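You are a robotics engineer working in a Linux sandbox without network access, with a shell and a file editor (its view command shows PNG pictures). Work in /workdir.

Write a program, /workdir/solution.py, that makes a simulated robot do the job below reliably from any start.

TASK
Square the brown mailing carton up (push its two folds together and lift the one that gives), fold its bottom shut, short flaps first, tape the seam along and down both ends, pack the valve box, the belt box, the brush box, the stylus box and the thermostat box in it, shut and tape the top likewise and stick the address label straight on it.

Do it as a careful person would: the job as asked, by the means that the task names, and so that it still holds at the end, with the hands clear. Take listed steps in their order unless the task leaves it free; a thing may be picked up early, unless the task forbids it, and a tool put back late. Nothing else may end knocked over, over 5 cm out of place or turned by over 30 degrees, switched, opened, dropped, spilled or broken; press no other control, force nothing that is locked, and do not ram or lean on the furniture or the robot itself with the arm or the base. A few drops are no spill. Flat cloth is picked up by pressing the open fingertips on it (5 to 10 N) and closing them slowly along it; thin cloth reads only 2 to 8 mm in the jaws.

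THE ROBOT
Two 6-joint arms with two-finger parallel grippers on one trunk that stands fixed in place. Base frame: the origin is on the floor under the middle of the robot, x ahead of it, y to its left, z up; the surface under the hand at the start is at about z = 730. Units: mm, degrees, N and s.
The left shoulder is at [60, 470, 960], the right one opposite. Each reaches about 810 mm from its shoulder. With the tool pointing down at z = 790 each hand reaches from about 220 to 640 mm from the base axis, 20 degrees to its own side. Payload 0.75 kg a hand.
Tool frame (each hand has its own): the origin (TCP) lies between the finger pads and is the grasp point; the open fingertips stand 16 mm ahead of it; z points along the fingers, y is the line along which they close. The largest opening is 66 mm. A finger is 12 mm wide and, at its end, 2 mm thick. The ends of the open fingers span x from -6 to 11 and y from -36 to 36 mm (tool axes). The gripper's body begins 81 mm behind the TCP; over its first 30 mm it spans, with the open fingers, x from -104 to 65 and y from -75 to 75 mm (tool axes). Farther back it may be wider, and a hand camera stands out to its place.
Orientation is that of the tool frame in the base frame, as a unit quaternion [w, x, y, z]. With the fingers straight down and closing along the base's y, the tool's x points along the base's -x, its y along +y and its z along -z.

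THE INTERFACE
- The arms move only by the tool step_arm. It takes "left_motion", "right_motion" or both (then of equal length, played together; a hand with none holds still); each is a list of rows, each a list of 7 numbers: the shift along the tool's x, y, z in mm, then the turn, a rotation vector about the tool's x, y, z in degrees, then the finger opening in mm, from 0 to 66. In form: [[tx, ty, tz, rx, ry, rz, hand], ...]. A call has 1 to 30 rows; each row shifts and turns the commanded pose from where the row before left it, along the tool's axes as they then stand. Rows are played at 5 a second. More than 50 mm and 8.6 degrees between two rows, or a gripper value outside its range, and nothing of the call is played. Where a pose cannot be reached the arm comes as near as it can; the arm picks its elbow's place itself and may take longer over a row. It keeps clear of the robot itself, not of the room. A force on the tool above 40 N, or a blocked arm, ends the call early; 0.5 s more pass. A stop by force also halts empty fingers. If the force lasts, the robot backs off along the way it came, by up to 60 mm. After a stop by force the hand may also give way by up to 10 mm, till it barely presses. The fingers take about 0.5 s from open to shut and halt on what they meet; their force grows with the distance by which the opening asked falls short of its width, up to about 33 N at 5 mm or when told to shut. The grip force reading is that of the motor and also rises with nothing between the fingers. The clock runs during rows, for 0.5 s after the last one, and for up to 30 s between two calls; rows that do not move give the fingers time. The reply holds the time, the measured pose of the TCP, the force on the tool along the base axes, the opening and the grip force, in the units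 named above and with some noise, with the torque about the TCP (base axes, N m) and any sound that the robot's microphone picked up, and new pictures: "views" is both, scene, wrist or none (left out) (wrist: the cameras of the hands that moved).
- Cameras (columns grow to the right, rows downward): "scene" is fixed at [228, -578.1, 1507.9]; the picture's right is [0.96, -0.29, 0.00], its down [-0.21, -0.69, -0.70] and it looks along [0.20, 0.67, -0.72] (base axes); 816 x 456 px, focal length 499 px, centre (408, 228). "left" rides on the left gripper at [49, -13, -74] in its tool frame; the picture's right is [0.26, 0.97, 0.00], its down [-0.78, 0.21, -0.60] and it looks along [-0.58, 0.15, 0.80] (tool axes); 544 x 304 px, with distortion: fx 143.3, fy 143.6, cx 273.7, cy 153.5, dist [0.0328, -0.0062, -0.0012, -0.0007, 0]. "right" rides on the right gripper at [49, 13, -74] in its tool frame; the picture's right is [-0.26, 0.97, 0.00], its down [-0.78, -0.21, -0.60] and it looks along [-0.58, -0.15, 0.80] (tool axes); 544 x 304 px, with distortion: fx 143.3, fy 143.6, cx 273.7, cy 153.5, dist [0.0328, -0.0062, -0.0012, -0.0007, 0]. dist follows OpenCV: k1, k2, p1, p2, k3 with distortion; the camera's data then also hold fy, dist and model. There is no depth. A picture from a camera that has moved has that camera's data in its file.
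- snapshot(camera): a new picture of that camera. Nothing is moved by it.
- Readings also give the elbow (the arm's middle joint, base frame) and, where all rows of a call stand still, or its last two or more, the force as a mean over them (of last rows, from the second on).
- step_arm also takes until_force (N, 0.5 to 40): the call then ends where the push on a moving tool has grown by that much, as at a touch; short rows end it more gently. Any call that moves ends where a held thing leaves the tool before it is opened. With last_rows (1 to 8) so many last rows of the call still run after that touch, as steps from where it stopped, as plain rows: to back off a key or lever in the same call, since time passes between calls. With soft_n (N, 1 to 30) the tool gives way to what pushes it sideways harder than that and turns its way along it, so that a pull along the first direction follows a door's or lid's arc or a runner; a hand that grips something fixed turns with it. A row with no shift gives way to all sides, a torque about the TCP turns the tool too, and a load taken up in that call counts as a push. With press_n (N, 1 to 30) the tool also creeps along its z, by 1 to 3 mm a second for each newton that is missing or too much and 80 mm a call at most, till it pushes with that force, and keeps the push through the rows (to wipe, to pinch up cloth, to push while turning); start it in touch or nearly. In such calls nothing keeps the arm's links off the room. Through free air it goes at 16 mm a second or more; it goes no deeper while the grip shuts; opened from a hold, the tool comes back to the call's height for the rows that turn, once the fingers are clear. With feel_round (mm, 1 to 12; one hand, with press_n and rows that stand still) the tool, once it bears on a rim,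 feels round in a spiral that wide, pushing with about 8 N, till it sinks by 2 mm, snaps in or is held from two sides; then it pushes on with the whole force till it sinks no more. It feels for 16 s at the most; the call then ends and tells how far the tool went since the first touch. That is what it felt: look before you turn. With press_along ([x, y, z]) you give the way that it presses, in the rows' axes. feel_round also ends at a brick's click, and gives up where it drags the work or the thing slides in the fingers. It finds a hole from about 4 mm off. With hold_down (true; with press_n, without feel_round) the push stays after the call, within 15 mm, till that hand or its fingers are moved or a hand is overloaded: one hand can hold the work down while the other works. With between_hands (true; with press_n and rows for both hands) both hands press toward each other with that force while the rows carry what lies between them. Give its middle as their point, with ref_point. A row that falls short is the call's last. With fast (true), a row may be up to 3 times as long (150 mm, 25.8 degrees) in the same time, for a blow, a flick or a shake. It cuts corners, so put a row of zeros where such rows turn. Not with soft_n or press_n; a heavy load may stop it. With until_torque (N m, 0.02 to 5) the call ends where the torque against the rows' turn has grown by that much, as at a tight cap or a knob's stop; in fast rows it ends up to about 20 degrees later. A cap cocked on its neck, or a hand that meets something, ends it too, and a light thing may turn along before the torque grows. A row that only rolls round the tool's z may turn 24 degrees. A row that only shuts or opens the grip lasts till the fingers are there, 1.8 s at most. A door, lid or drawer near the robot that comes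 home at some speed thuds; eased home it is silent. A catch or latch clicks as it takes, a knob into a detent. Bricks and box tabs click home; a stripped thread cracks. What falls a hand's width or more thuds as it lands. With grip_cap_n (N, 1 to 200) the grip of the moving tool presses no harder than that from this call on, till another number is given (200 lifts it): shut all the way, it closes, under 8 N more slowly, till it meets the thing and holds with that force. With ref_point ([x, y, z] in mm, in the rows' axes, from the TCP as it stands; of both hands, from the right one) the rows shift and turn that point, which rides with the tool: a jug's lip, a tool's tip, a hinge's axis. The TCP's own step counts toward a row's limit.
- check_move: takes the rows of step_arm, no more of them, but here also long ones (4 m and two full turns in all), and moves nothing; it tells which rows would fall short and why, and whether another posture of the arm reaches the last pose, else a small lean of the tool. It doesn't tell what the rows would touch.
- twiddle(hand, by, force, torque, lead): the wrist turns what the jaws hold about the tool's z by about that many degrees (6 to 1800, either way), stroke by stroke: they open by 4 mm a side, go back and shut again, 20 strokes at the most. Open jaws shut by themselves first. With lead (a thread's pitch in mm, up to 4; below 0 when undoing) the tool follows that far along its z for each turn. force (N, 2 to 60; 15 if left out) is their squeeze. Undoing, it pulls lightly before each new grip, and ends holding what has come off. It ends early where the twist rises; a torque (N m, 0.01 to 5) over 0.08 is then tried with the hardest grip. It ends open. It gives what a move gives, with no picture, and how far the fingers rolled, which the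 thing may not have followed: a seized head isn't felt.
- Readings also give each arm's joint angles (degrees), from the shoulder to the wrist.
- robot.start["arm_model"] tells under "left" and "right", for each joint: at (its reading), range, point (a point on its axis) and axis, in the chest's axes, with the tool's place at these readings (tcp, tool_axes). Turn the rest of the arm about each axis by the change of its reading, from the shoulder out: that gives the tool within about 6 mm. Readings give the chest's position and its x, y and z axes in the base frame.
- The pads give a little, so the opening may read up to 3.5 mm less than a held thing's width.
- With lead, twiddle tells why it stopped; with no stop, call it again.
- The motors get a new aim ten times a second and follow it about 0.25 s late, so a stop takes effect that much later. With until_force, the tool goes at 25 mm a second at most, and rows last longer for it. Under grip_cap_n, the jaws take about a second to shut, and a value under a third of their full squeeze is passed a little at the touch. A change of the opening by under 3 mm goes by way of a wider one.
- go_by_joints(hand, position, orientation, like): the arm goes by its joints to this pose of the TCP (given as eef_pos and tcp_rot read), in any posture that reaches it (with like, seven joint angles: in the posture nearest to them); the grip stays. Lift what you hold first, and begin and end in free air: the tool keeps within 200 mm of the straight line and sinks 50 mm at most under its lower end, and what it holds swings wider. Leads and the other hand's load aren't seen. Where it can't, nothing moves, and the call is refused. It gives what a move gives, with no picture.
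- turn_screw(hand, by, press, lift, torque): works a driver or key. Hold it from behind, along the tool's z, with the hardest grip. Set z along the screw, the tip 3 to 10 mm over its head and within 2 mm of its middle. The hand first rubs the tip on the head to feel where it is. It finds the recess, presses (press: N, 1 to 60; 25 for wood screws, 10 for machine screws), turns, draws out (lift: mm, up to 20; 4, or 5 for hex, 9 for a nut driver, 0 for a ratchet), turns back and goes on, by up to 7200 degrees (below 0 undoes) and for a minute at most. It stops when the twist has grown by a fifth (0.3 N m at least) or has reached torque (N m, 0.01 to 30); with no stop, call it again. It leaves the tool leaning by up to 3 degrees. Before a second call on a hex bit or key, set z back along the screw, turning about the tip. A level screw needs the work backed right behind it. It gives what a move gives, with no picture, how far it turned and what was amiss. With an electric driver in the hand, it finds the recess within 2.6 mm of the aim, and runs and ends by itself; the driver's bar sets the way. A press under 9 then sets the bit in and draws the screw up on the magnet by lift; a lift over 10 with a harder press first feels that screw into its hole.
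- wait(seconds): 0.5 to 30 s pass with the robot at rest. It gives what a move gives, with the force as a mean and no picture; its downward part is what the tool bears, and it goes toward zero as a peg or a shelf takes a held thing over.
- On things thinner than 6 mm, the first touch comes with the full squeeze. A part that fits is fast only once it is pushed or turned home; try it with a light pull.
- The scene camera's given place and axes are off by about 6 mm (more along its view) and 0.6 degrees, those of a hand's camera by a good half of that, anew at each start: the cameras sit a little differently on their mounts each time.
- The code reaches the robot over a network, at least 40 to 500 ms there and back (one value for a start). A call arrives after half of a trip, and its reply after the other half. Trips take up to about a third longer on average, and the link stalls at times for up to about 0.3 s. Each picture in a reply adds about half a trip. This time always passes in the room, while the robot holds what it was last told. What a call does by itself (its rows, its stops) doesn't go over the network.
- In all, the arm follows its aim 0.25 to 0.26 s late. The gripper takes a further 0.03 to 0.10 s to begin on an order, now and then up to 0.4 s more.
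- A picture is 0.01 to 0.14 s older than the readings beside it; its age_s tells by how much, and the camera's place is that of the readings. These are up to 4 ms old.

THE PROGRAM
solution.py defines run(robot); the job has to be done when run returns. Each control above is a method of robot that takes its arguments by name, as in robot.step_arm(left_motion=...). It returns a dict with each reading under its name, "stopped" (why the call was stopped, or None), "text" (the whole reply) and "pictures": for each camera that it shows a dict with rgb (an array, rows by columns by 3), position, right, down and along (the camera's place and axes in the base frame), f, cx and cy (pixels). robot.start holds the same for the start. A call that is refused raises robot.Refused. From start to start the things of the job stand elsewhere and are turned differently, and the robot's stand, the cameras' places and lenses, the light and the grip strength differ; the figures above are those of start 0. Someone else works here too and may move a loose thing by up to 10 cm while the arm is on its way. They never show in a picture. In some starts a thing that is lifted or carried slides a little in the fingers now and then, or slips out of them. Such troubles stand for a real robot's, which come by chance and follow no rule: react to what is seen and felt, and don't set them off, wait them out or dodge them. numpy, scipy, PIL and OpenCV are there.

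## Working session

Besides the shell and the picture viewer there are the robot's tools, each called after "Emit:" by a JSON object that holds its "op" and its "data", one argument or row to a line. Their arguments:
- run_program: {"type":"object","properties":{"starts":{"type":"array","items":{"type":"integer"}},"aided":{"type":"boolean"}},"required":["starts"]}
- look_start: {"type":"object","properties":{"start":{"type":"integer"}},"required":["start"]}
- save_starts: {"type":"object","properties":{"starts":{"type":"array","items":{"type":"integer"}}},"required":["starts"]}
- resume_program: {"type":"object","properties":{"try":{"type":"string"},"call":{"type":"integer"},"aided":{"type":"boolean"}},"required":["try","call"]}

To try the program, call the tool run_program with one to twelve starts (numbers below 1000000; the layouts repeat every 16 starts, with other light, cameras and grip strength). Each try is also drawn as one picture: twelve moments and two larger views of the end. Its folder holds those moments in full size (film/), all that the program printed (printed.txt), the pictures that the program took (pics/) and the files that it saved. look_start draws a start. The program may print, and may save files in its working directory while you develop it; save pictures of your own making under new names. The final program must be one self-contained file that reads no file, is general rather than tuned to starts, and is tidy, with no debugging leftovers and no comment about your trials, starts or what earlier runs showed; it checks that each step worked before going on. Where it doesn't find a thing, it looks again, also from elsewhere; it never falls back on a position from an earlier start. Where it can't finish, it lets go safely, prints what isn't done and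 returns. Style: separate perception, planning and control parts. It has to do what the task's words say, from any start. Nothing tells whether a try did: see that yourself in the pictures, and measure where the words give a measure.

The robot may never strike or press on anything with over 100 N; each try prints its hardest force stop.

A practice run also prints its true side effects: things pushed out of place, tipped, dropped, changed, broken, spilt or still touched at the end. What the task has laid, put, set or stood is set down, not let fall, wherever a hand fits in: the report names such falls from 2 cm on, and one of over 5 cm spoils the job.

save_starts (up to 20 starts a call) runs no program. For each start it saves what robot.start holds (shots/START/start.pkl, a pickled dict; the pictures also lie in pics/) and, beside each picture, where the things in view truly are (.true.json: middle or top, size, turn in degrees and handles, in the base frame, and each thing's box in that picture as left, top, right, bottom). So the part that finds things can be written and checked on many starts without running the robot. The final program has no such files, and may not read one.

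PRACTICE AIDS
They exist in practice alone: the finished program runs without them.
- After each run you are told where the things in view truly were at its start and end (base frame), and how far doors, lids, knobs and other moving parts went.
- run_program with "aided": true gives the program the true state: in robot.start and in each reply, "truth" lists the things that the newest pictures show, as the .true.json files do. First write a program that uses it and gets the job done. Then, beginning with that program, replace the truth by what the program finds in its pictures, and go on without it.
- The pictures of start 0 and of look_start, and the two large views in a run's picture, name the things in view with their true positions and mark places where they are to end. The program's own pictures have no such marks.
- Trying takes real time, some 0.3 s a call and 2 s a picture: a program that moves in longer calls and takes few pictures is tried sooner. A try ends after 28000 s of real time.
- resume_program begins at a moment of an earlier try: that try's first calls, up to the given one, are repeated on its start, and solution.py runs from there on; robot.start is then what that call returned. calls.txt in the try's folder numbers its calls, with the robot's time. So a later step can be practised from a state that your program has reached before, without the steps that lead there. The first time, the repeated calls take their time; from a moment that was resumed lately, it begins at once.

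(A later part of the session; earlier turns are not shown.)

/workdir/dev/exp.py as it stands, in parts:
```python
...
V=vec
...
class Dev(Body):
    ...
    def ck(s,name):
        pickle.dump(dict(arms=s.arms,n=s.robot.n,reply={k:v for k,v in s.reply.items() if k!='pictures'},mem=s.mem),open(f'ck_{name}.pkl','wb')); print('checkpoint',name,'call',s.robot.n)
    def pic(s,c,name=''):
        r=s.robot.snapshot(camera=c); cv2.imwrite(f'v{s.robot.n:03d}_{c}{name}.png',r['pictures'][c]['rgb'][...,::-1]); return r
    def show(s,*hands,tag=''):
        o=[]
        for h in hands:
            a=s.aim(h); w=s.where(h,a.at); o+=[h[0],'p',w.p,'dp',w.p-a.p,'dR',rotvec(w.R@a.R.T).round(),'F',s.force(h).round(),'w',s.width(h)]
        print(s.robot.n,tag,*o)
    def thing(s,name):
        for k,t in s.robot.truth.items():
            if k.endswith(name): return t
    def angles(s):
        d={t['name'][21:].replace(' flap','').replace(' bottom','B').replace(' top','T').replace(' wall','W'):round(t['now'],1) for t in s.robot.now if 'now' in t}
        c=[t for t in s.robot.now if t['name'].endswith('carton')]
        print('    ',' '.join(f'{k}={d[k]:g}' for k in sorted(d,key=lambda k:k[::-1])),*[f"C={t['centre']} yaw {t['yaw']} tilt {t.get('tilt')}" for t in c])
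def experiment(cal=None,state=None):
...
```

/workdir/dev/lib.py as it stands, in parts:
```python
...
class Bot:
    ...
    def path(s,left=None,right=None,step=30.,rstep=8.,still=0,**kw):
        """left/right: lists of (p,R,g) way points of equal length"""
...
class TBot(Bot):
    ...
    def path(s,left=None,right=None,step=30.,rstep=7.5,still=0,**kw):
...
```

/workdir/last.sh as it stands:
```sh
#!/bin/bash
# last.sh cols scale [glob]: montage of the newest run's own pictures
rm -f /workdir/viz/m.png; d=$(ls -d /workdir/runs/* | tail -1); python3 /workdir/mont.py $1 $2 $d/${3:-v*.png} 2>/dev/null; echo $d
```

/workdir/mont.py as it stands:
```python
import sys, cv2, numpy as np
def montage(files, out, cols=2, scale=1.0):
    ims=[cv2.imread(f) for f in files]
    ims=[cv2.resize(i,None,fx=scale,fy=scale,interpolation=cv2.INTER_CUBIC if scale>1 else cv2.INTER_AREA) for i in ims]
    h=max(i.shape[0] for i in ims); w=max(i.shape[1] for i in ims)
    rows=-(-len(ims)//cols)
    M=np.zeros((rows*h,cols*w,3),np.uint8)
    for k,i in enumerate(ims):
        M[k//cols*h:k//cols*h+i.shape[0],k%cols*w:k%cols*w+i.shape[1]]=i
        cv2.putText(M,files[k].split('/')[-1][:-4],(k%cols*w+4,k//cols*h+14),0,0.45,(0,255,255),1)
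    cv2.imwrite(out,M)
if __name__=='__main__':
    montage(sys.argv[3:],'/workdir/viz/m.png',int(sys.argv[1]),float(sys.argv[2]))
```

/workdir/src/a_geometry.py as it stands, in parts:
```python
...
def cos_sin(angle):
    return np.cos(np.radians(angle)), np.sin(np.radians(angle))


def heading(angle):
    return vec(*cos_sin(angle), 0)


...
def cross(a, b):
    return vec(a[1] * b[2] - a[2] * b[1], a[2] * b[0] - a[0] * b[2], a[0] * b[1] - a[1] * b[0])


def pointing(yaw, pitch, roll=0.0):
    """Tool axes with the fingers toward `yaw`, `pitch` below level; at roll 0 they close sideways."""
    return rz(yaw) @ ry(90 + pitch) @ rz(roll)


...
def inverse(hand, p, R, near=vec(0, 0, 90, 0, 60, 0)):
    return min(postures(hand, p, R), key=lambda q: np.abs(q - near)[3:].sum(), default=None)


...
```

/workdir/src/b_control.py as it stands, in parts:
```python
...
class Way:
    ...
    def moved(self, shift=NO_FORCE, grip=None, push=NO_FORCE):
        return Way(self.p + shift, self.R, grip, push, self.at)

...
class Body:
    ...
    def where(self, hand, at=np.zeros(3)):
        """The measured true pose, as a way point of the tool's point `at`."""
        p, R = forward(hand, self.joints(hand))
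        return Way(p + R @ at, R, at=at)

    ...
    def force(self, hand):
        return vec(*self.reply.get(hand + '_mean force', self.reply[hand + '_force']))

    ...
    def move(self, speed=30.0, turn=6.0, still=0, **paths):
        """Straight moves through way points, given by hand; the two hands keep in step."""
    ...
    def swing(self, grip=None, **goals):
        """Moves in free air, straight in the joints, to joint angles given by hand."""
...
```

Emit:
{"op": "resume_program", "data": {
  "try": "020_start0",
  "call": 24,
  "aided": true
}}

```text
start 0: the program ran to its end; ended at 113 s after 27 calls; force stops 0; side effects: none; picture: runs/021_start0/film.png
truly, at the start (base frame, mm): brown mailing carton middle [394.0, 5.0, 732.0], turned -94.0 degrees; valve box middle [498.0, 416.0, 758.0], turned -32.0 degrees; brown mailing carton inside top [350.0, 8.0, 813.0], turned -94.0 degrees; belt box middle [445.0, 312.0, 751.0], turned -32.0 degrees; brush box middle [391.0, 477.0, 753.0], turned -32.0 degrees; stylus box middle [358.0, 361.0, 750.0], turned -32.0 degrees; thermostat box middle [294.0, 418.0, 755.0], turned -32.0 degrees; address label middle [545.0, -254.0, 805.0], turned -104.0 degrees; brown mailing carton left bottom flap middle [309.0, 41.0, 738.0], turned to 0.0 degrees (shut 90.0, open 0.0); brown mailing carton front bottom flap middle [303.0, 11.0, 732.0], turned to 0.0 degrees (shut 90.0, open 0.0); brown mailing carton left wall middle [396.0, 35.0, 738.0], turned to 2.0 degrees (shut 90.0, open 0.0); brown mailing carton back bottom flap middle [292.0, -149.0, 741.0], turned to 0.0 degrees (shut 90.0, open 0.0); brown mailing carton back wall middle [383.0, -155.0, 741.0], turned to 178.0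 degrees (shut 90.0, open 0.0); brown mailing carton right bottom flap middle [294.0, -179.0, 735.0], turned to -0.0 degrees (shut 90.0, open 0.0); brown mailing carton left top flap middle [483.0, 29.0, 738.0], turned to 0.0 degrees (shut 90.0, open 0.0); order board middle [397.0, 401.0, 734.0], turned -122.0 degrees
truly, at the end (base frame, mm): brown mailing carton middle [382.0, 51.0, 732.0], turned -89.0 degrees; valve box middle [498.0, 416.0, 758.0], turned -32.0 degrees; brown mailing carton inside top [337.0, 51.0, 813.0], turned -89.0 degrees; belt box middle [445.0, 312.0, 751.0], turned -32.0 degrees; brush box middle [391.0, 477.0, 753.0], turned -32.0 degrees; stylus box middle [358.0, 361.0, 750.0], turned -32.0 degrees; thermostat box middle [294.0, 418.0, 755.0], turned -32.0 degrees; address label middle [545.0, -254.0, 805.0], turned -104.0 degrees; brown mailing carton back wall middle [383.0, -95.0, 800.0], turned to 156.3 degrees (shut 90.0, open 0.0); brown mailing carton back top flap middle [475.0, -94.0, 801.0], turned to -0.9 degrees (shut 90.0, open 0.0); brown mailing carton back bottom flap middle [292.0, -96.0, 800.0], turned to 0.0 degrees (shut 90.0, open 0.0); brown mailing carton left wall middle [381.0, 89.0, 768.0], turned to 23.7 degrees (shut 90.0, open 0.0); brown mailing carton right wall middle [384.0, -133.0, 764.0], turned to 23.7 degrees (shut 90.0, open 0.0); brown mailing carton left top flap middle [469.0, 90.0, 768.0], turned to 0.0 degrees (shut 90.0, open 0.0); brown mailing carton left bottom flap middle [294.0, 88.0, 768.0], turned to -0.2 degrees (shut 90.0, open 0.0); brown mailing carton right top flap middle [471.0, -131.0, 765.0], turned to 0.9 degrees (shut 90.0, open 0.0)
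truly, parts that move: brown mailing carton left bottom flap turns from 90 (shut) to 0 (open) degrees: 0 at the start, -0.2 to 0 on the way, -0.2 at the end; brown mailing carton front bottom flap turns from 90 (shut) to 0 (open) degrees: 0 at the start, 0 to 1.3 on the way, 1.1 at the end; brown mailing carton left wall turns from 90 (shut) to 0 (open) degrees: 2 at the start, 2 to 106.3 on the way, 23.7 at the end; brown mailing carton back bottom flap turns from 90 (shut) to 0 (open) degrees: 0 at the start, 0 to 0 on the way, 0 at the end; brown mailing carton back wall turns from 90 (shut) to 0 (open) degrees: 178 at the start, 73.7 to 178 on the way, 156.3 at the end; brown mailing carton right bottom flap turns from 90 (shut) to 0 (open) degrees: -0 at the start, -0 to 0.6 on the way, 0.6 at the end; brown mailing carton left top flap turns from 90 (shut) to 0 (open) degrees: 0 at the start, 0 to 0 on the way, 0 at the end; brown mailing carton right wall turns from 90 (shut) to 0 (open) degrees: 5.6 at the start, 5.6 to 106.3 on the way, 23.7 at the end
     backB=0 rightB=-0 backT=1.3 leftT=0 rightT=-0.4 backW=136.5 leftW=43.5 rightW=43.5 C=[398.0, 28.0, 732.0] yaw -93.0 tilt 0
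30 [210.8  -3.1 107. ] [0. 1. 2.] wall 37.7 [399.0, 32.0, 732.0] -93.0 0
31 [ 29.4   3.4 133.9] [-7. -9. -1.] wall 37.5 [399.0, 32.0, 732.0] -93.0 0
32 [100.    0.6 200.8] [-0.  0. -4.] wall 37.5 [399.0, 32.0, 732.0] -93.0 0
     backB=0 rightB=-0 backT=1.3 leftT=0 rightT=-0.4 backW=142.5 leftW=37.5 rightW=37.5 C=[399.0, 32.0, 732.0] yaw -93.0 tilt 0
checkpoint o118 call 33
35 [222.8  -2.2  95.1] [1. 1. 3.] wall 32.4 [399.0, 35.0, 732.0] -93.0 0
36 [ 30.2   4.4 132.5] [-7. -9. -1.] wall 31.9 [399.0, 35.0, 732.0] -93.0 0
38 [ 97.9   0.9 200.9] [ 0.  0. -4.] wall 31.9 [399.0, 35.0, 732.0] -93.0 0
     backB=0 rightB=-0 backT=1.3 leftT=0 rightT=-0.3 backW=148.1 leftW=31.9 rightW=31.9 C=[399.0, 35.0, 732.0] yaw -93.0 tilt 0
checkpoint o118 call 39
41 [231.7  -0.2  84.6] [1. 0. 4.] wall 26.7 [395.0, 40.0, 734.0] -91.0 2
43 [ 11.4   8.3 116.1] [ -7. -10.  -0.] wall 28.4 [388.0, 46.0, 732.0] -92.0 0
44 [ 71.    0.5 200.2] [ 1.  1. -3.] wall 28.4 [388.0, 46.0, 732.0] -92.0 0
     backB=0 rightB=0.2 backT=-0.8 leftT=0 rightT=1.5 backW=151.6 leftW=28.4 rightW=28.4 C=[388.0, 46.0, 732.0] yaw -92.0 tilt 0
checkpoint o128 call 45
47 [236.3   0.8  76. ] [2. 2. 5.] wall 24.7 [382.0, 51.0, 745.0] -89.0 5
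49 [ -3.1   9.2 101.4] [ -8. -12.   0.] wall 23.7 [382.0, 51.0, 732.0] -89.0 0
50 [ 49.5  -0.7 194.4] [ 0.  0. -4.] wall 23.7 [382.0, 51.0, 732.0] -89.0 0
     backB=0 leftB=-0.2 backT=-0.9 leftT=0 rightT=0.9 backW=156.3 leftW=23.7 rightW=23.7 C=[382.0, 51.0, 732.0] yaw -89.0 tilt 0
checkpoint o136 call 51
```

```bash
cd /workdir; head -c 1500 runs/021_start0/printed.txt; ./last.sh 2 0.6 'v0[23]*'
```

```text
     backB=0 rightB=-0 backT=1.3 leftT=0 rightT=-0.4 backW=136.5 leftW=43.5 rightW=43.5 C=[398.0, 28.0, 732.0] yaw -93.0 tilt 0
30 [210.8  -3.1 107. ] [0. 1. 2.] wall 37.7 [399.0, 32.0, 732.0] -93.0 0
31 [ 29.4   3.4 133.9] [-7. -9. -1.] wall 37.5 [399.0, 32.0, 732.0] -93.0 0
32 [100.    0.6 200.8] [-0.  0. -4.] wall 37.5 [399.0, 32.0, 732.0] -93.0 0
     backB=0 rightB=-0 backT=1.3 leftT=0 rightT=-0.4 backW=142.5 leftW=37.5 rightW=37.5 C=[399.0, 32.0, 732.0] yaw -93.0 tilt 0
checkpoint o118 call 33
35 [222.8  -2.2  95.1] [1. 1. 3.] wall 32.4 [399.0, 35.0, 732.0] -93.0 0
36 [ 30.2   4.4 132.5] [-7. -9. -1.] wall 31.9 [399.0, 35.0, 732.0] -93.0 0
38 [ 97.9   0.9 200.9] [ 0.  0. -4.] wall 31.9 [399.0, 35.0, 732.0] -93.0 0
     backB=0 rightB=-0 backT=1.3 leftT=0 rightT=-0.3 backW=148.1 leftW=31.9 rightW=31.9 C=[399.0, 35.0, 732.0] yaw -93.0 tilt 0
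checkpoint o118 call 39
41 [231.7  -0.2  84.6] [1. 0. 4.] wall 26.7 [395.0, 40.0, 734.0] -91.0 2
43 [ 11.4   8.3 116.1] [ -7. -10.  -0.] wall 28.4 [388.0, 46.0, 732.0] -92.0 0
44 [ 71.    0.5 200.2] [ 1.  1. -3.] wall 28.4 [388.0, 46.0, 732.0] -92.0 0
     backB=0 rightB=0.2 backT=-0.8 leftT=0 rightT=1.5 backW=151.6 leftW=28.4 rightW=28.4 C=[388.0, 46.0, 732.0] yaw -92.0 tilt 0
checkpoint o128 call 45
47 [236.3   0.8  76. ] [2. 2. 5.] wall 24.7 [382.0, 51.0, 745.0] -89.0 5
49 [ -3.1   9.2 101.4] [ -8. -12.   0.] wall 23.7 [382.0, 51.0, 732.0] -89.0 0
50 [ 49.5  -0.7 194.4] [ 0.  0. -4.] wall 23.7 [382.0, 51.0, 732.0] -89.0 0
     back/workdir/runs/021_start0
```

View /workdir/viz/m.png

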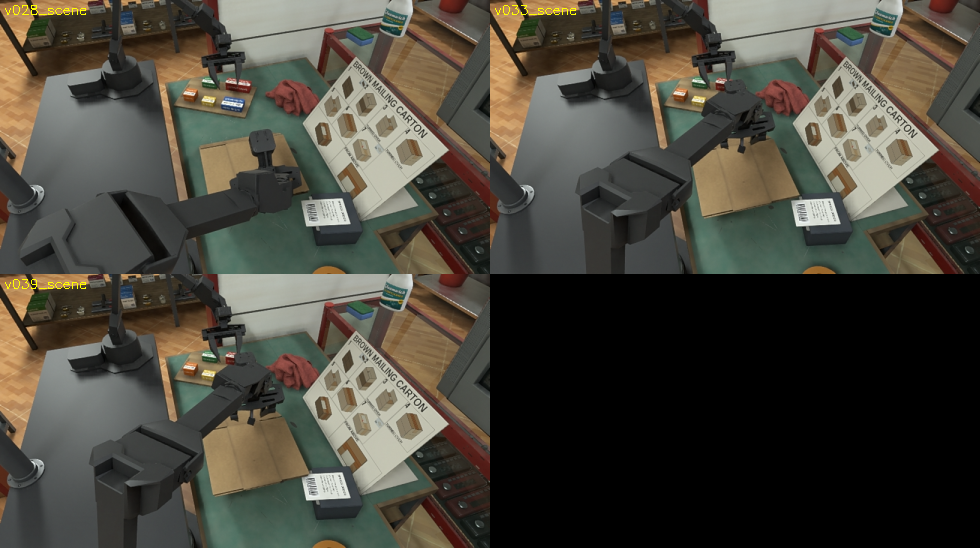

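```bash
cd /workdir; cat > solution.py <<'EOF'
import sys; sys.path.insert(0,'/workdir/dev')
from exp import *
@experiment(cal=0,state=('019','open'))
def run(b):
    O=V(394,5,730); yaw=-94; U=heading(yaw); EDGE=V(-6,0,16)
    def L(u,tau,f=NO_FORCE): return Way(O+U*u+Z*12*cos_sin(tau)[0],pointing(yaw,tau),60,f,EDGE)
    def R(u,z,tau,f=NO_FORCE): return Way(O+U*u+Z*z,pointing(yaw+180,tau),60,f,EDGE)
    def tips():
        t=b.where('right',EDGE).p-O
        c=b.thing('carton'); print(b.robot.n,V(t@U,t@cross(Z,U),t[2]),b.force('right').round(),'wall',b.thing('left wall')['now'],c['centre'],c['yaw'],c['tilt'])
    def A(phi,f,dr=0):
        c,s=cos_sin(phi); return R(98+(162+dr)*c,4+(160+dr)*s,np.interp(phi,[0,20,70,100,140],[65,65,55,55,75]),f)
    ph=(12,25,40,60,80,92); fs=(10,7,4,2,1,1)
    b.move(left=[L(-114,np.interp(p,[25,90],[75,45]),-4*Z+f*.4*U) for p,f in zip(ph,fs)],right=[A(p,-f*U) for p,f in zip(ph,fs)],speed=8,turn=4); tips()
    b.move(right=A(96,-4*Z-U)); tips()
    b.move(left=[b.aim('left').moved(-U*40+Z*15),b.aim('left').moved(-U*130+Z*170)]); tips(); b.pic('scene'); b.ck('held')
    for p in (110,125,140,150): b.move(right=A(p,-4*Z),speed=8); tips()
    b.pic('scene'); b.ck('bent')
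    for p in (135,120,105,90,75,60): b.move(right=A(p,NO_FORCE,3),speed=8); tips()
    b.move(right=b.aim('right').moved(U*60+Z*50),speed=10); tips(); b.pic('scene'); b.angles(); b.ck('squared')
EOF
```

```text
(no output)
```

Emit:
{"op": "resume_program", "data": {
  "try": "019_start0",
  "call": 10,
  "aided": true
}}

```text
start 0: the program ran to its end; ended at 48 s after 18 calls; force stops 0; side effects: none; picture: runs/022_start0/film.png
truly, at the start (base frame, mm): brown mailing carton middle [394.0, 5.0, 732.0], turned -94.0 degrees; valve box middle [498.0, 416.0, 758.0], turned -32.0 degrees; brown mailing carton inside top [350.0, 8.0, 813.0], turned -94.0 degrees; belt box middle [445.0, 312.0, 751.0], turned -32.0 degrees; brush box middle [391.0, 477.0, 753.0], turned -32.0 degrees; stylus box middle [358.0, 361.0, 750.0], turned -32.0 degrees; thermostat box middle [294.0, 418.0, 755.0], turned -32.0 degrees; address label middle [545.0, -254.0, 805.0], turned -104.0 degrees; brown mailing carton left bottom flap middle [309.0, 41.0, 738.0], turned to 0.0 degrees (shut 90.0, open 0.0); brown mailing carton front bottom flap middle [303.0, 11.0, 732.0], turned to 0.0 degrees (shut 90.0, open 0.0); brown mailing carton left wall middle [396.0, 35.0, 738.0], turned to 2.0 degrees (shut 90.0, open 0.0); brown mailing carton back bottom flap middle [292.0, -149.0, 741.0], turned to 0.0 degrees (shut 90.0, open 0.0); brown mailing carton back wall middle [383.0, -155.0, 741.0], turned to 178.0 degrees (shut 90.0, open 0.0); brown mailing carton right bottom flap middle [294.0, -179.0, 735.0], turned to -0.0 degrees (shut 90.0, open 0.0); brown mailing carton left top flap middle [483.0, 29.0, 738.0], turned to 0.0 degrees (shut 90.0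, open 0.0); order board middle [397.0, 401.0, 734.0], turned -122.0 degrees
truly, at the end (base frame, mm): brown mailing carton middle [413.0, 66.0, 732.0], turned -94.0 degrees; valve box middle [498.0, 416.0, 758.0], turned -32.0 degrees; brown mailing carton inside top [369.0, 70.0, 813.0], turned -94.0 degrees; belt box middle [445.0, 312.0, 751.0], turned -32.0 degrees; brush box middle [391.0, 477.0, 753.0], turned -32.0 degrees; stylus box middle [358.0, 361.0, 750.0], turned -32.0 degrees; thermostat box middle [294.0, 418.0, 755.0], turned -32.0 degrees; address label middle [545.0, -254.0, 805.0], turned -104.0 degrees; brown mailing carton left wall middle [421.0, 172.0, 814.0], turned to 85.9 degrees (shut 90.0, open 0.0); brown mailing carton left bottom flap middle [334.0, 179.0, 814.0], turned to 0.0 degrees (shut 90.0, open 0.0); brown mailing carton left top flap middle [508.0, 166.0, 814.0], turned to 0.0 degrees (shut 90.0, open 0.0); brown mailing carton back wall middle [412.0, 55.0, 895.0], turned to 94.1 degrees (shut 90.0, open 0.0); brown mailing carton back bottom flap middle [321.0, 62.0, 895.0], turned to 0.0 degrees (shut 90.0, open 0.0); order board middle [397.0, 401.0, 734.0], turned -122.0 degrees; brown mailing carton back top flap middle [503.0, 48.0, 894.0], turned to 1.4 degrees (shut 90.0, open 0.0); brown mailing carton right wall middle [405.0, -51.0, 813.0], turned to 85.9 degrees (shut 90.0, open 0.0)
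truly, parts that move: brown mailing carton left bottom flap turns from 90 (shut) to 0 (open) degrees: 0 at the start, 0 to 0 on the way, 0 at the end; brown mailing carton front bottom flap turns from 90 (shut) to 0 (open) degrees: 0 at the start, 0 to 0.1 on the way, 0.1 at the end; brown mailing carton left wall turns from 90 (shut) to 0 (open) degrees: 2 at the start, 2 to 135 on the way, 85.9 at the end; brown mailing carton back bottom flap turns from 90 (shut) to 0 (open) degrees: 0 at the start, 0 to 0 on the way, 0 at the end; brown mailing carton back wall turns from 90 (shut) to 0 (open) degrees: 178 at the start, 45 to 178 on the way, 94.1 at the end; brown mailing carton right bottom flap turns from 90 (shut) to 0 (open) degrees: -0 at the start, -0 to -0 on the way, -0 at the end; brown mailing carton left top flap turns from 90 (shut) to 0 (open) degrees: 0 at the start, 0 to 0 on the way, 0 at the end; brown mailing carton right wall turns from 90 (shut) to 0 (open) degrees: 5.6 at the start, 5.6 to 135 on the way, 85.9 at the end
12 [ 91.7  -0.2 166.7] [-5. -6.  1.] wall 92.3 [399.0, 18.0, 735.0] -95.0 2
13 [ 88.    0.7 166.2] [-12. -17.  14.] wall 93.6 [399.0, 18.0, 735.0] -95.0 2
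14 [ 80.6   0.3 166.5] [-3. -5.  7.] wall 94.4 [399.0, 18.0, 732.0] -94.0 0
checkpoint held call 15
16 [ 42.1   0.  159.2] [-5. -3.  8.] wall 108.4 [399.0, 18.0, 732.0] -94.0 0
17 [  8.5  -1.6 130.3] [-6. -7.  1.] wall 124.7 [399.0, 18.0, 732.0] -94.0 0
18 [-22.    4.1 111.3] [ -7. -12.   9.] wall 135.0 [403.0, 29.0, 732.0] -94.0 0
19 [-42.9  11.3 111.4] [ -8. -15.  20.] wall 135.0 [412.0, 50.0, 732.0] -92.0 0
checkpoint bent call 20
21 [-19.5  -0.3 117.3] [ 7. 10. -1.] wall 120.9 [413.0, 65.0, 732.0] -94.0 0
22 [ 14.7   0.  143.5] [ 6.  8. -1.] wall 103.1 [413.0, 66.0, 732.0] -94.0 0
23 [ 53.7  -0.7 160.9] [ 7.  6. -1.] wall 87.7 [413.0, 66.0, 732.0] -94.0 0
24 [ 96.9  -0.3 167.3] [ 6.  6. -1.] wall 85.9 [413.0, 66.0, 732.0] -94.0 0
25 [140.7  -1.5 161.4] [ 5.  3. -3.] wall 85.9 [413.0, 66.0, 732.0] -94.0 0
26 [179.4  -0.1 146.4] [ 6.  5. -3.] wall 85.9 [413.0, 66.0, 732.0] -94.0 0
27 [240.   -0.1 196.1] [ 6.  3. -1.] wall 85.9 [413.0, 66.0, 732.0] -94.0 0
     backB=0 leftB=0 backT=1.4 leftT=0 backW=94.1 leftW=85.9 rightW=85.9 C=[413.0, 66.0, 732.0] yaw -94.0 tilt 0
checkpoint squared call 28
```

```bash
cd /workdir; cat > solution.py <<'EOF'
import sys; sys.path.insert(0,'/workdir/dev')
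from exp import *
@experiment(cal=0,state=('022','squared'))
def run(b):
    C=V(413,60.5,813.5); yaw=-94
    def hands(C,yaw,th,gap,f,pitch):
        G=rz(yaw)@rx(th); o={}
        for h,s in (('left',-1),('right',1)):
            o[h]=Way(C+G@V(s*(113.5+gap),0,12),G@pointing(90+s*90,pitch),60,G@V(-s*f,0,0)+.5*Z*(f>3),FINGERTIP)
        return o
    def go(*specs,**kw):
        P=[hands(*s) for s in specs]; b.move(left=[p['left'] for p in P],right=[p['right'] for p in P],**kw)
        b.show('left','right'); b.angles()
    go((C+100*Z,yaw,0,40,0,30),(C,yaw,0,25,0,15))
    go((C,yaw,0,0,0,15),(C,yaw,0,0,7,15),speed=6); b.pic('scene')
    D=V(370,0,730+131.5)
    go((C+40*Z,yaw,0,0,7,15),(V(390,30,895),-85,-25,0,7,8),(V(380,10,900),-78,-60,0,7,0),(D+20*Z,-70,-90,0,7,0),speed=15,turn=5); b.pic('scene')
    go((D-2*Z,-70,-90,0,7,0),speed=5)
    go((D-2*Z,-70,-90,0,0,0),(D,-70,-90,30,0,0),speed=8); b.pic('scene'); b.pic('left'); b.pic('right'); b.ck('stood')
    print(b.robot.truth)
EOF
```

```text
(no output)
```

Emit:
{"op": "resume_program", "data": {
  "try": "022_start0",
  "call": 28,
  "aided": true
}}

```text
start 0: the program ran to its end; ended at 62 s after 10 calls; force stops 0; side effects: order label is still touched; picture: runs/023_start0/film.png
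truly, at the start (base frame, mm): brown mailing carton middle [394.0, 5.0, 732.0], turned -94.0 degrees; valve box middle [498.0, 416.0, 758.0], turned -32.0 degrees; brown mailing carton inside top [350.0, 8.0, 813.0], turned -94.0 degrees; belt box middle [445.0, 312.0, 751.0], turned -32.0 degrees; brush box middle [391.0, 477.0, 753.0], turned -32.0 degrees; stylus box middle [358.0, 361.0, 750.0], turned -32.0 degrees; thermostat box middle [294.0, 418.0, 755.0], turned -32.0 degrees; address label middle [545.0, -254.0, 805.0], turned -104.0 degrees; brown mailing carton left bottom flap middle [309.0, 41.0, 738.0], turned to 0.0 degrees (shut 90.0, open 0.0); brown mailing carton front bottom flap middle [303.0, 11.0, 732.0], turned to 0.0 degrees (shut 90.0, open 0.0); brown mailing carton left wall middle [396.0, 35.0, 738.0], turned to 2.0 degrees (shut 90.0, open 0.0); brown mailing carton back bottom flap middle [292.0, -149.0, 741.0], turned to 0.0 degrees (shut 90.0, open 0.0); brown mailing carton back wall middle [383.0, -155.0, 741.0], turned to 178.0 degrees (shut 90.0, open 0.0); brown mailing carton right bottom flap middle [294.0, -179.0, 735.0], turned to -0.0 degrees (shut 90.0, open 0.0); brown mailing carton left top flap middle [483.0, 29.0, 738.0], turned to 0.0 degrees (shut 90.0, open 0.0); order board middle [397.0, 401.0, 734.0], turned -122.0 degrees
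truly, at the end (base frame, mm): brown mailing carton middle [291.0, -26.0, 861.0], turned -72.0 degrees; valve box middle [498.0, 416.0, 758.0], turned -32.0 degrees; brown mailing carton inside top [369.0, 0.0, 906.0], turned -72.0 degrees; brush box middle [391.0, 477.0, 753.0], turned -32.0 degrees; address label middle [545.0, -254.0, 805.0], turned -104.0 degrees; brown mailing carton left wall middle [333.0, 107.0, 861.0], turned to 90.8 degrees (shut 90.0, open 0.0); brown mailing carton right wall middle [404.0, -106.0, 861.0], turned to 90.8 degrees (shut 90.0, open 0.0); brown mailing carton right bottom flap middle [403.0, -106.0, 949.0], turned to -0.0 degrees (shut 90.0, open 0.0); brown mailing carton left top flap middle [333.0, 107.0, 774.0], turned to 0.0 degrees (shut 90.0, open 0.0); brown mailing carton left bottom flap middle [333.0, 107.0, 949.0], turned to 0.0 degrees (shut 90.0, open 0.0); brown mailing carton right top flap middle [403.0, -106.0, 774.0], turned to -0.0 degrees (shut 90.0, open 0.0); brown mailing carton back wall middle [446.0, 27.0, 861.0], turned to 89.2 degrees (shut 90.0, open 0.0); brown mailing carton back bottom flap middle [446.0, 27.0, 953.0], turned to 0.0 degrees (shut 90.0, open 0.0); brown mailing carton back top flap middle [445.0, 27.0, 770.0], turned to 1.4 degrees (shut 90.0, open 0.0); brown mailing carton front top flap middle [291.0, -26.0, 770.0], turned to 0.2 degrees (shut 90.0, open 0.0); label feeder middle [570.0, -261.0, 767.0], turned -104.0 degrees
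truly, parts that move: brown mailing carton left bottom flap turns from 90 (shut) to 0 (open) degrees: 0 at the start, 0 to 0 on the way, 0 at the end; brown mailing carton front bottom flap turns from 90 (shut) to 0 (open) degrees: 0 at the start, 0 to 0.1 on the way, 0.1 at the end; brown mailing carton left wall turns from 90 (shut) to 0 (open) degrees: 2 at the start, 2 to 135 on the way, 90.8 at the end; brown mailing carton back bottom flap turns from 90 (shut) to 0 (open) degrees: 0 at the start, 0 to 0 on the way, 0 at the end; brown mailing carton back wall turns from 90 (shut) to 0 (open) degrees: 178 at the start, 45 to 178 on the way, 89.2 at the end; brown mailing carton right bottom flap turns from 90 (shut) to 0 (open) degrees: -0 at the start, -0 to -0 on the way, -0 at the end; brown mailing carton left top flap turns from 90 (shut) to 0 (open) degrees: 0 at the start, 0 to 0 on the way, 0 at the end; brown mailing carton right wall turns from 90 (shut) to 0 (open) degrees: 5.6 at the start, 5.6 to 135 on the way, 90.8 at the end
3, 0.0], 'pivot': [333.0, 107.0, 908.0], 'now': 0.0, 'shut_open': [90.0, 0.0]}, 'brown mailing carton left top flap': {'name': 'brown mailing carton left top flap', 'centre': [333.0, 107.0, 774.0], 'handles': [[333.0, 107.0, 742.0]], 'moves': 'turns', 'axis': [-0.95, -0.33, 0.0], 'pivot': [333.0, 107.0, 815.0], 'now': 0.0, 'shut_open': [90.0, 0.0]}, 'brown mailing carton back wall': {'name': 'brown mailing carton back wall', 'centre': [446.0, 27.0, 861.0], 'moves': 'turns', 'axis': [0.0, 0.0, 1.0], 'pivot': [478.0, -78.0, 861.0], 'now': 89.2, 'shut_open': [90.0, 0.0]}, 'brown mailing carton back bottom flap': {'name': 'brown mailing carton back bottom flap', 'centre': [446.0, 27.0, 953.0], 'handles': [[457.0, -6.0, 985.0]], 'moves':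 'turns', 'axis': [0.31, -0.95, 0.0], 'pivot': [446.0, 27.0, 912.0], 'now': 0.0, 'shut_open': [90.0, 0.0]}, 'order board': {'name': 'order board', 'centre': [397.0, 401.0, 734.0], 'size': [200.0, 300.0, 9.0], 'yaw': -122.0, 'tilt': 0, 'foot_top_z': [730.0, 739.0]}, 'brown mailing carton back top flap': {'name': 'brown mailing carton back top flap', 'centre': [445.0, 27.0, 770.0], 'handles': [[444.0, 27.0, 738.0]], 'moves': 'turns', 'axis': [-0.31, 0.95, 0.0], 'pivot': [446.0, 27.0, 811.0], 'now': 1.4, 'shut_open': [90.0, 0.0]}, 'brown mailing carton right wall': {'name': 'brown mailing carton right wall', 'centre': [404.0, -106.0, 861.0], 'moves': 'turns', 'axis': [0.0, 0.0, 1.0], 'pivot': [327.0, -130.0, 861.0], 'now': 90.8, 'shut_open': [90.0, 0.0]}, 'brown mailing carton right bottom flap': {'name': 'brown mailing carton right bottom flap', 'centre': [403.0, -106.0, 949.0], 'handles': [[379.0, -114.0, 981.0]], 'moves': 'turns', 'axis': [-0.95, -0.33, 0.0], 'pivot': [403.0, -106.0, 908.0], 'now': -0.0, 'shut_open': [90.0, 0.0]}, 'brown mailing carton right top flap': {'name': 'brown mailing carton right top flap', 'centre': [403.0, -106.0, 774.0], 'handles': [[403.0, -106.0, 742.0]], 'moves': 'turns', 'axis': [0.95, 0.33, 0.0], 'pivot': [403.0, -106.0, 815.0], 'now': -0.0, 'shut_open': [90.0, 0.0]}, 'brown mailing carton front top flap': {'name': 'brown mailing carton front top flap', 'centre': [291.0, -26.0, 770.0], 'handles': [[291.0, -26.0, 738.0]], 'moves': 'turns', 'axis': [0.31, -0.95, 0.0], 'pivot': [291.0, -26.0, 811.0], 'now': 0.2, 'shut_open': [90.0, 0.0]}, 'label feeder': {'name': 'label feeder', 'centre': [570.0, -261.0, 767.0], 'size': [120.0, 118.0, 75.0], 'yaw': -104.0, 'tilt': 0, 'foot_top_z': [730.0, 805.0]}}
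```

```bash
cd /workdir; head -n 10 runs/023_start0/printed.txt | cut -c1-260; ./last.sh 2 0.8
```

```text
29  l p [422.7 198.8 824. ] dp [ 0.   0.1 -1.5] dR [ 1. -0.  0.] F [-4.  0.  3.] w 59.8 r p [400.9 -77.7 825.3] dp [-2.4 -0.  -0.2] dR [-0. -0.  0.] F [-5. -2.  3.] w 59.9
     backB=0 leftB=0 rightB=-0 leftT=0 rightT=-0 backW=94.3 leftW=85.7 rightW=85.7 C=[413.0, 67.0, 732.0] yaw -94.0 tilt 0
30  l p [423.  173.5 825.6] dp [ 2.1 -0.3  0.1] dR [0. 0. 1.] F [-1. 18.  2.] w 59.8 r p [405.4 -53.4 826.6] dp [ 0.4 -0.7  1.1] dR [ 0.  0. -1.] F [ -3. -18.   2.] w 59.9
     leftB=0 rightB=-0 backT=1.4 leftT=0 rightT=-0 backW=94.5 leftW=85.6 rightW=85.5 C=[414.0, 67.0, 732.0] yaw -94.0 tilt 0
32  l p [342.4 112.4 879.9] dp [-0.   1.7 -1.6] dR [0. 0. 0.] F [-2. 12.  3.] w 60.0 r p [ 417.2 -100.1  882.3] dp [-2.9  2.4  0.8] dR [-0.  0.  0.] F [ -4. -15.   2.] w 59.9
     leftB=0 rightB=-0 backT=1.4 leftT=0 rightT=-0 backW=88.3 leftW=91.7 rightW=91.7 C=[290.0, -26.0, 884.0] yaw -72.0 tilt 90
34  l p [341.8 112.3 858. ] dp [-0.6  1.6 -1.5] dR [0. 0. 0.] F [-6. 15.  5.] w 60.0 r p [ 417.1 -100.3  860.6] dp [-3.   2.3  1.1] dR [-0.  0.  0.] F [ -2. -14.   3.] w 59.9
     leftB=0 rightB=-0 backT=1.4 leftT=0 rightT=-0 backW=88.5 leftW=91.6 rightW=91.5 C=[290.0, -26.0, 862.0] yaw -72.0 tilt 90
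35  l p [329.4 139.3 858. ] dp [-2.8  0.4 -3.5] dR [ 0.  0. -0.] F [ 1. -1. -6.] w 59.9 r p [ 428.9 -129.7  862.5] dp [-1.5  1.1  1. ] dR [ 0. -0.  0.] F [-3.  1. -1.] w 59.9
     backB=0 leftB=0 rightB=-0 leftT=0 rightT=-0 backW=89.2 leftW=90.8 rightW=90.8 C=[291.0, -26.0, 861.0] yaw -72.0 tilt 90
/workdir/runs/023_start0
```

View /workdir/viz/m.png

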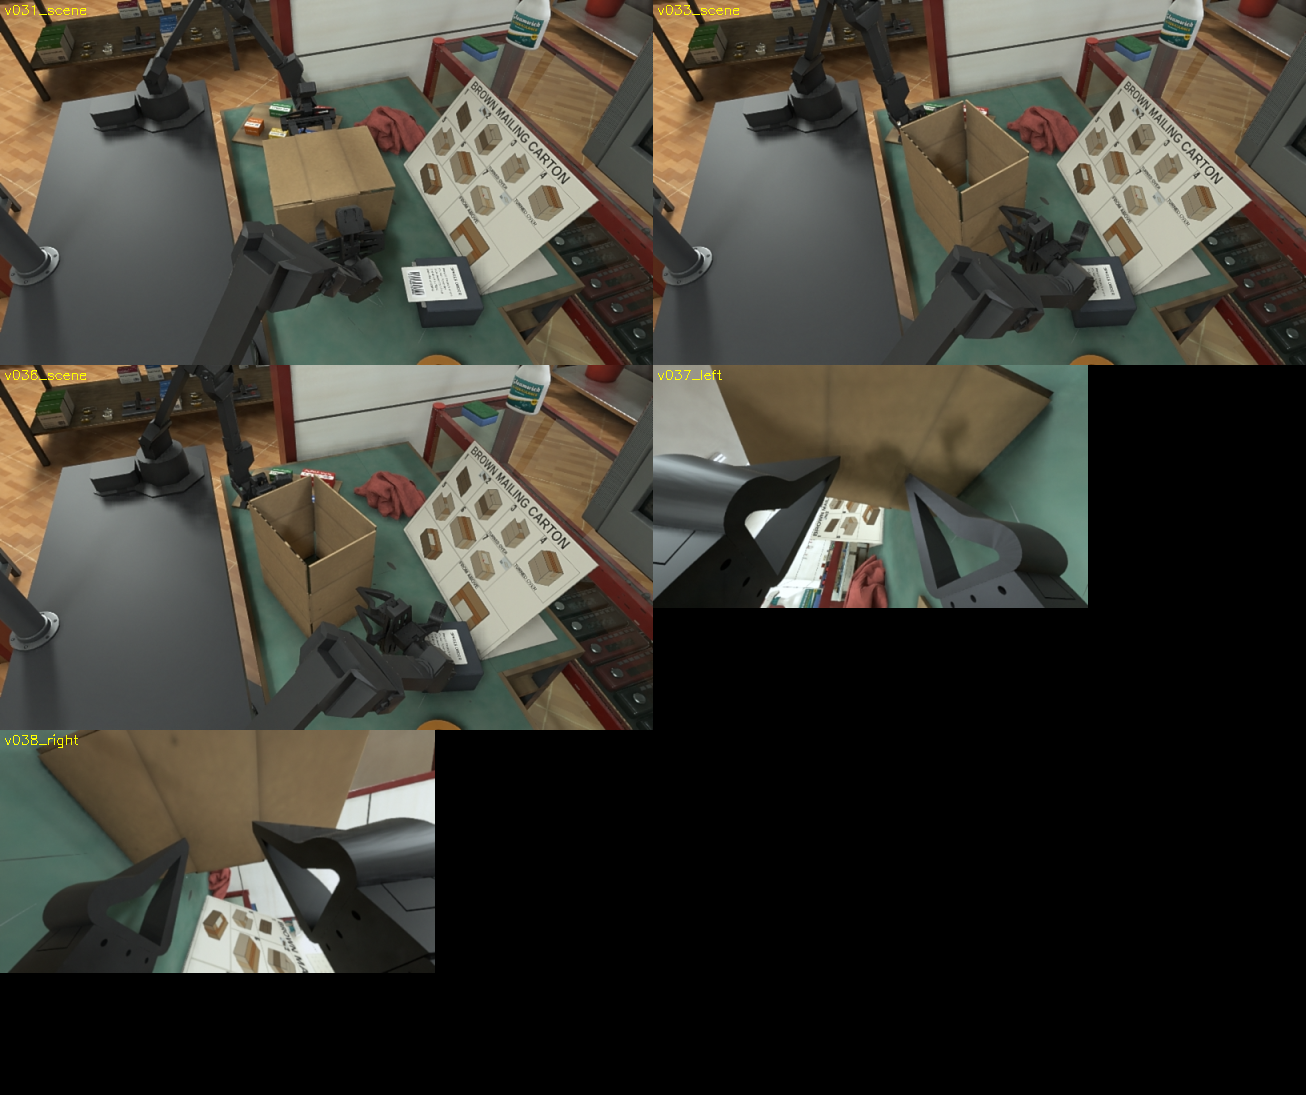

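```bash
cd /workdir; cat > solution.py <<'EOF'
import sys; sys.path.insert(0,'/workdir/dev')
from exp import *
@experiment(cal=0,state=('023','stood'))
def run(b):
    C=V(368.5,.5,912); yaw=-72; G=rz(yaw); S={'left':-1,'right':1}
    def both(f,*specs,**kw):
        b.move(**{h:[f(s,*a) for a in specs] for h,s in S.items()},**kw); b.show('left','right'); b.angles()
    def at(s,u,v,z,pitch,g=30): return Way(C+G@V(s*u,s*v,z),G@pointing(90+s*90,pitch),g,at=FINGERTIP)
    b.move(**{h:b.aim(h).moved(Z*70) for h in S})
    both(at,(150,0,70,45))
    def short(s,a,r,pitch):
        c,sn=cos_sin(a); return at(s,110-r*sn+8*c,0,-4+r*c+8*sn,pitch)
    both(short,(0,62,45),(30,60,45),(60,55,50),(90,45,60),speed=10); b.pic('scene')
    both(short,(112,38,68),(135,35,72),speed=6); b.pic('scene')
    both(at,(100,0,40,65),(120,0,110,50),speed=15); b.pic('scene'); b.ck('short')
    both(at,(60,-105,120,50,0),(15,-105,65,50,0))
    def long(s,a,r):
        c,sn=cos_sin(a); return at(s,15,-(80-r*sn+8*c),r*c+6*sn,50,0)
    both(long,(0,65),(15,65),speed=8)
    both(long,(30,65),(60,60),speed=8); b.pic('scene')
    both(long,(92,55),speed=8); b.pic('scene'); b.ck('down')
    both(at,(40,-40,100,50,0),speed=15); b.pic('scene'); b.ck('long')
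EOF
```

```text
(no output)
```

Emit:
{"op": "resume_program", "data": {
  "try": "023_start0",
  "call": 38,
  "aided": true
}}

```text
start 0: the program ran to its end; ended at 84 s after 12 calls; force stops 0; side effects: order back bottom is still touched; order front bottom is still touched; picture: runs/024_start0/film.png
truly, at the start (base frame, mm): brown mailing carton middle [394.0, 5.0, 732.0], turned -94.0 degrees; valve box middle [498.0, 416.0, 758.0], turned -32.0 degrees; brown mailing carton inside top [350.0, 8.0, 813.0], turned -94.0 degrees; belt box middle [445.0, 312.0, 751.0], turned -32.0 degrees; brush box middle [391.0, 477.0, 753.0], turned -32.0 degrees; stylus box middle [358.0, 361.0, 750.0], turned -32.0 degrees; thermostat box middle [294.0, 418.0, 755.0], turned -32.0 degrees; address label middle [545.0, -254.0, 805.0], turned -104.0 degrees; brown mailing carton left bottom flap middle [309.0, 41.0, 738.0], turned to 0.0 degrees (shut 90.0, open 0.0); brown mailing carton front bottom flap middle [303.0, 11.0, 732.0], turned to 0.0 degrees (shut 90.0, open 0.0); brown mailing carton left wall middle [396.0, 35.0, 738.0], turned to 2.0 degrees (shut 90.0, open 0.0); brown mailing carton back bottom flap middle [292.0, -149.0, 741.0], turned to 0.0 degrees (shut 90.0, open 0.0); brown mailing carton back wall middle [383.0, -155.0, 741.0], turned to 178.0 degrees (shut 90.0, open 0.0); brown mailing carton right bottom flap middle [294.0, -179.0, 735.0], turned to -0.0 degrees (shut 90.0, open 0.0); brown mailing carton left top flap middle [483.0, 29.0, 738.0], turned to 0.0 degrees (shut 90.0, open 0.0); order board middle [397.0, 401.0, 734.0], turned -122.0 degrees
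truly, at the end (base frame, mm): brown mailing carton middle [321.0, -10.0, 861.0], turned -62.0 degrees; valve box middle [498.0, 416.0, 758.0], turned -32.0 degrees; brown mailing carton inside top [393.0, 28.0, 906.0], turned -62.0 degrees; brush box middle [391.0, 477.0, 753.0], turned -32.0 degrees; stylus box middle [358.0, 361.0, 750.0], turned -32.0 degrees; thermostat box middle [294.0, 418.0, 755.0], turned -32.0 degrees; address label middle [545.0, -254.0, 805.0], turned -104.0 degrees; brown mailing carton front bottom flap middle [324.0, -9.0, 953.0], turned to 4.3 degrees (shut 90.0, open 0.0); brown mailing carton back bottom flap middle [464.0, 64.0, 952.0], turned to 3.5 degrees (shut 90.0, open 0.0); brown mailing carton right bottom flap middle [431.0, -43.0, 933.0], turned to 51.7 degrees (shut 90.0, open 0.0); brown mailing carton left bottom flap middle [358.0, 95.0, 928.0], turned to 59.7 degrees (shut 90.0, open 0.0); brown mailing carton back wall middle [466.0, 65.0, 860.0], turned to 90.4 degrees (shut 90.0, open 0.0); brown mailing carton right wall middle [445.0, -72.0, 861.0], turned to 89.6 degrees (shut 90.0, open 0.0); brown mailing carton left wall middle [341.0, 126.0, 861.0], turned to 89.6 degrees (shut 90.0, open 0.0); brown mailing carton front top flap middle [320.0, -11.0, 770.0], turned to -0.1 degrees (shut 90.0, open 0.0); brown mailing carton back top flap middle [459.0, 61.0, 770.0], turned to 10.2 degrees (shut 90.0, open 0.0)
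truly, parts that move: brown mailing carton left bottom flap turns from 90 (shut) to 0 (open) degrees: 0 at the start, 0 to 114.7 on the way, 59.7 at the end; brown mailing carton front bottom flap turns from 90 (shut) to 0 (open) degrees: 0 at the start, 0 to 4.3 on the way, 4.3 at the end; brown mailing carton left wall turns from 90 (shut) to 0 (open) degrees: 2 at the start, 2 to 91.7 on the way, 89.6 at the end; brown mailing carton back bottom flap turns from 90 (shut) to 0 (open) degrees: 0 at the start, 0 to 3.6 on the way, 3.5 at the end; brown mailing carton back wall turns from 90 (shut) to 0 (open) degrees: 178 at the start, 88.3 to 178 on the way, 90.4 at the end; brown mailing carton right bottom flap turns from 90 (shut) to 0 (open) degrees: -0 at the start, -0 to 100.2 on the way, 51.7 at the end; brown mailing carton left top flap turns from 90 (shut) to 0 (open) degrees: 0 at the start, 0 to 0 on the way, -0 at the end; brown mailing carton back top flap turns from 90 (shut) to 0 (open) degrees: 1.4 at the start, 0.6 to 10.2 on the way, 10.2 at the end
40  l p [322.7 143.2 981.4] dp [ 0.6 -0.  -0.6] dR [0. 0. 0.] F [ 1. -0. -3.] w 29.8 r p [ 414.2 -142.   983.7] dp [-0.6  0.1  1.7] dR [ 0. -0. -0.] F [8. 4. 0.] w 29.9
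     backB=0 leftB=0 rightB=-0 frontB=0.2 leftT=0 backW=89.5 leftW=90.5 rightW=90.5 C=[291.0, -26.0, 861.0] yaw -72.0 tilt 90
41  l p [351.1  57.4 925.7] dp [ 2.7 -4.9  9.7] dR [-2. -1.  0.] F [-2.  3.  4.] w 29.8 r p [386.4 -55.7 927.8] dp [-2.2  5.6 11.8] dR [ 2. -1. -0.] F [-6. -3.  4.] w 30.1
     backB=0 leftB=74.7 rightB=72.5 frontB=0.2 leftT=-0 backW=91.3 leftW=88.7 rightW=88.7 C=[292.0, -24.0, 861.0] yaw -71.0 tilt 90
43  l p [346.8  67.2 897.4] dp [ 2.9 -9.   8.5] dR [-2. -1. -0.] F [-1. -1.  3.] w 29.8 r p [390.2 -65.5 906.4] dp [-2.9  9.7 17.5] dR [ 2. -1.  0.] F [-5. -3. 10.] w 30.2
     backB=0 leftB=114.7 rightB=100 frontB=0.4 leftT=-0 backW=91.5 leftW=88.5 rightW=88.5 C=[292.0, -24.0, 861.0] yaw -71.0 tilt 90
45  l p [ 332.4  115.7 1020.9] dp [ 1.   1.1 -1.1] dR [ 0. -0.  0.] F [ 3. -6.  2.] w 29.8 r p [ 405.8 -114.  1021.4] dp [ 0.2 -0.4 -0.6] dR [-0. -0. -0.] F [ 4.  2. -1.] w 29.7
     backB=0 leftB=59.6 rightB=51.6 frontB=0.4 leftT=-0 rightT=-0 backW=90.9 leftW=89.1 rightW=89.1 C=[291.0, -24.0, 861.0] yaw -70.0 tilt 90
checkpoint short call 46
47  l p [463.9  47.7 978.3] dp [0.1 0.5 1.3] dR [-0. -0.  0.] F [-4.  3.  1.] w 0.1 r p [272.8 -45.2 978.9] dp [-0.5  1.1  1.9] dR [ 0.  0. -0.] F [1. 1. 3.] w 0.0
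     backB=0 leftB=59.6 rightB=51.6 frontB=0.4 backT=0.6 backW=90.9 leftW=89.1 rightW=89.1 C=[291.0, -24.0, 861.0] yaw -70.0 tilt 90
48  l p [452.3  53.7 977. ] dp [21.  17.   0.7] dR [ 0. -1.  2.] F [12. -0.  1.] w 0.1 r p [297.  -35.1 978.1] dp [-8.7  0.6  1.7] dR [-0.  0.  1.] F [-13. -12.   2.] w 0.0
     backB=3.6 leftB=59.7 rightB=51.6 frontB=4.3 backT=1 backW=90.4 leftW=89.6 rightW=89.6 C=[298.0, -22.0, 861.0] yaw -67.0 tilt 90
TROUBLE stopped in row 8 (left hand): the arm was blocked (hand on something outside); the commanded pose is now the measured one
  File "solution.py", line 20, in run
    both(long,(30,65),(60,60),speed=8); b.pic('scene')
    ~~~~^^^^^^^^^^^^^^^^^^^^^^^^^^^^^^
```

```bash
cd /workdir; cat > solution.py <<'EOF'
import sys; sys.path.insert(0,'/workdir/dev')
from exp import *
@experiment(cal=0,state=('024','short'))
def run(b):
    C=V(367.5,3,912); yaw=-70.5; G=rz(yaw); S={'left':-1,'right':1}
    def both(f,*specs,**kw):
        b.move(**{h:[f(s,*a) for a in specs] for h,s in S.items()},**kw); b.show('left','right'); b.angles()
    def at(s,u,v,z,pitch,g=30,f=NO_FORCE): return Way(C+G@V(s*u,s*v,z),G@pointing(90+s*90,pitch,180),g,f,at=FINGERTIP)
    b.move(**{h:b.aim(h).moved(G@V(s*40,0,30)) for h,s in S.items()})
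    Q={h:inverse(h,at(s,150,0,110,70).tcp,at(s,150,0,110,70).R) for h,s in S.items()}; print(Q,[a.q for a in b.arms.values()])
    b.swing(**Q)
    both(at,(80,0,80,70))
    def short(s,a,r,pitch,f):
        c,sn=cos_sin(a); return at(s,110-r*sn+6*c,0,-4+r*c+6*sn,pitch,30,-f*(G@V(s*c,0,sn)))
    for top,hold in ((115,0),(115,10),(135,0),(135,10),(150,0),(150,10)):
        both(short,(60,50,70,0),(90,48,72,3),(top,48,80,4),speed=8)
        if hold: b.robot.wait(seconds=hold); b.angles()
        if top==135 and not hold: b.pic('scene')
        both(short,(90,48,72,0),(45,55,70,0),speed=15)
    b.ck('short')
EOF
```

```text
(no output)
```

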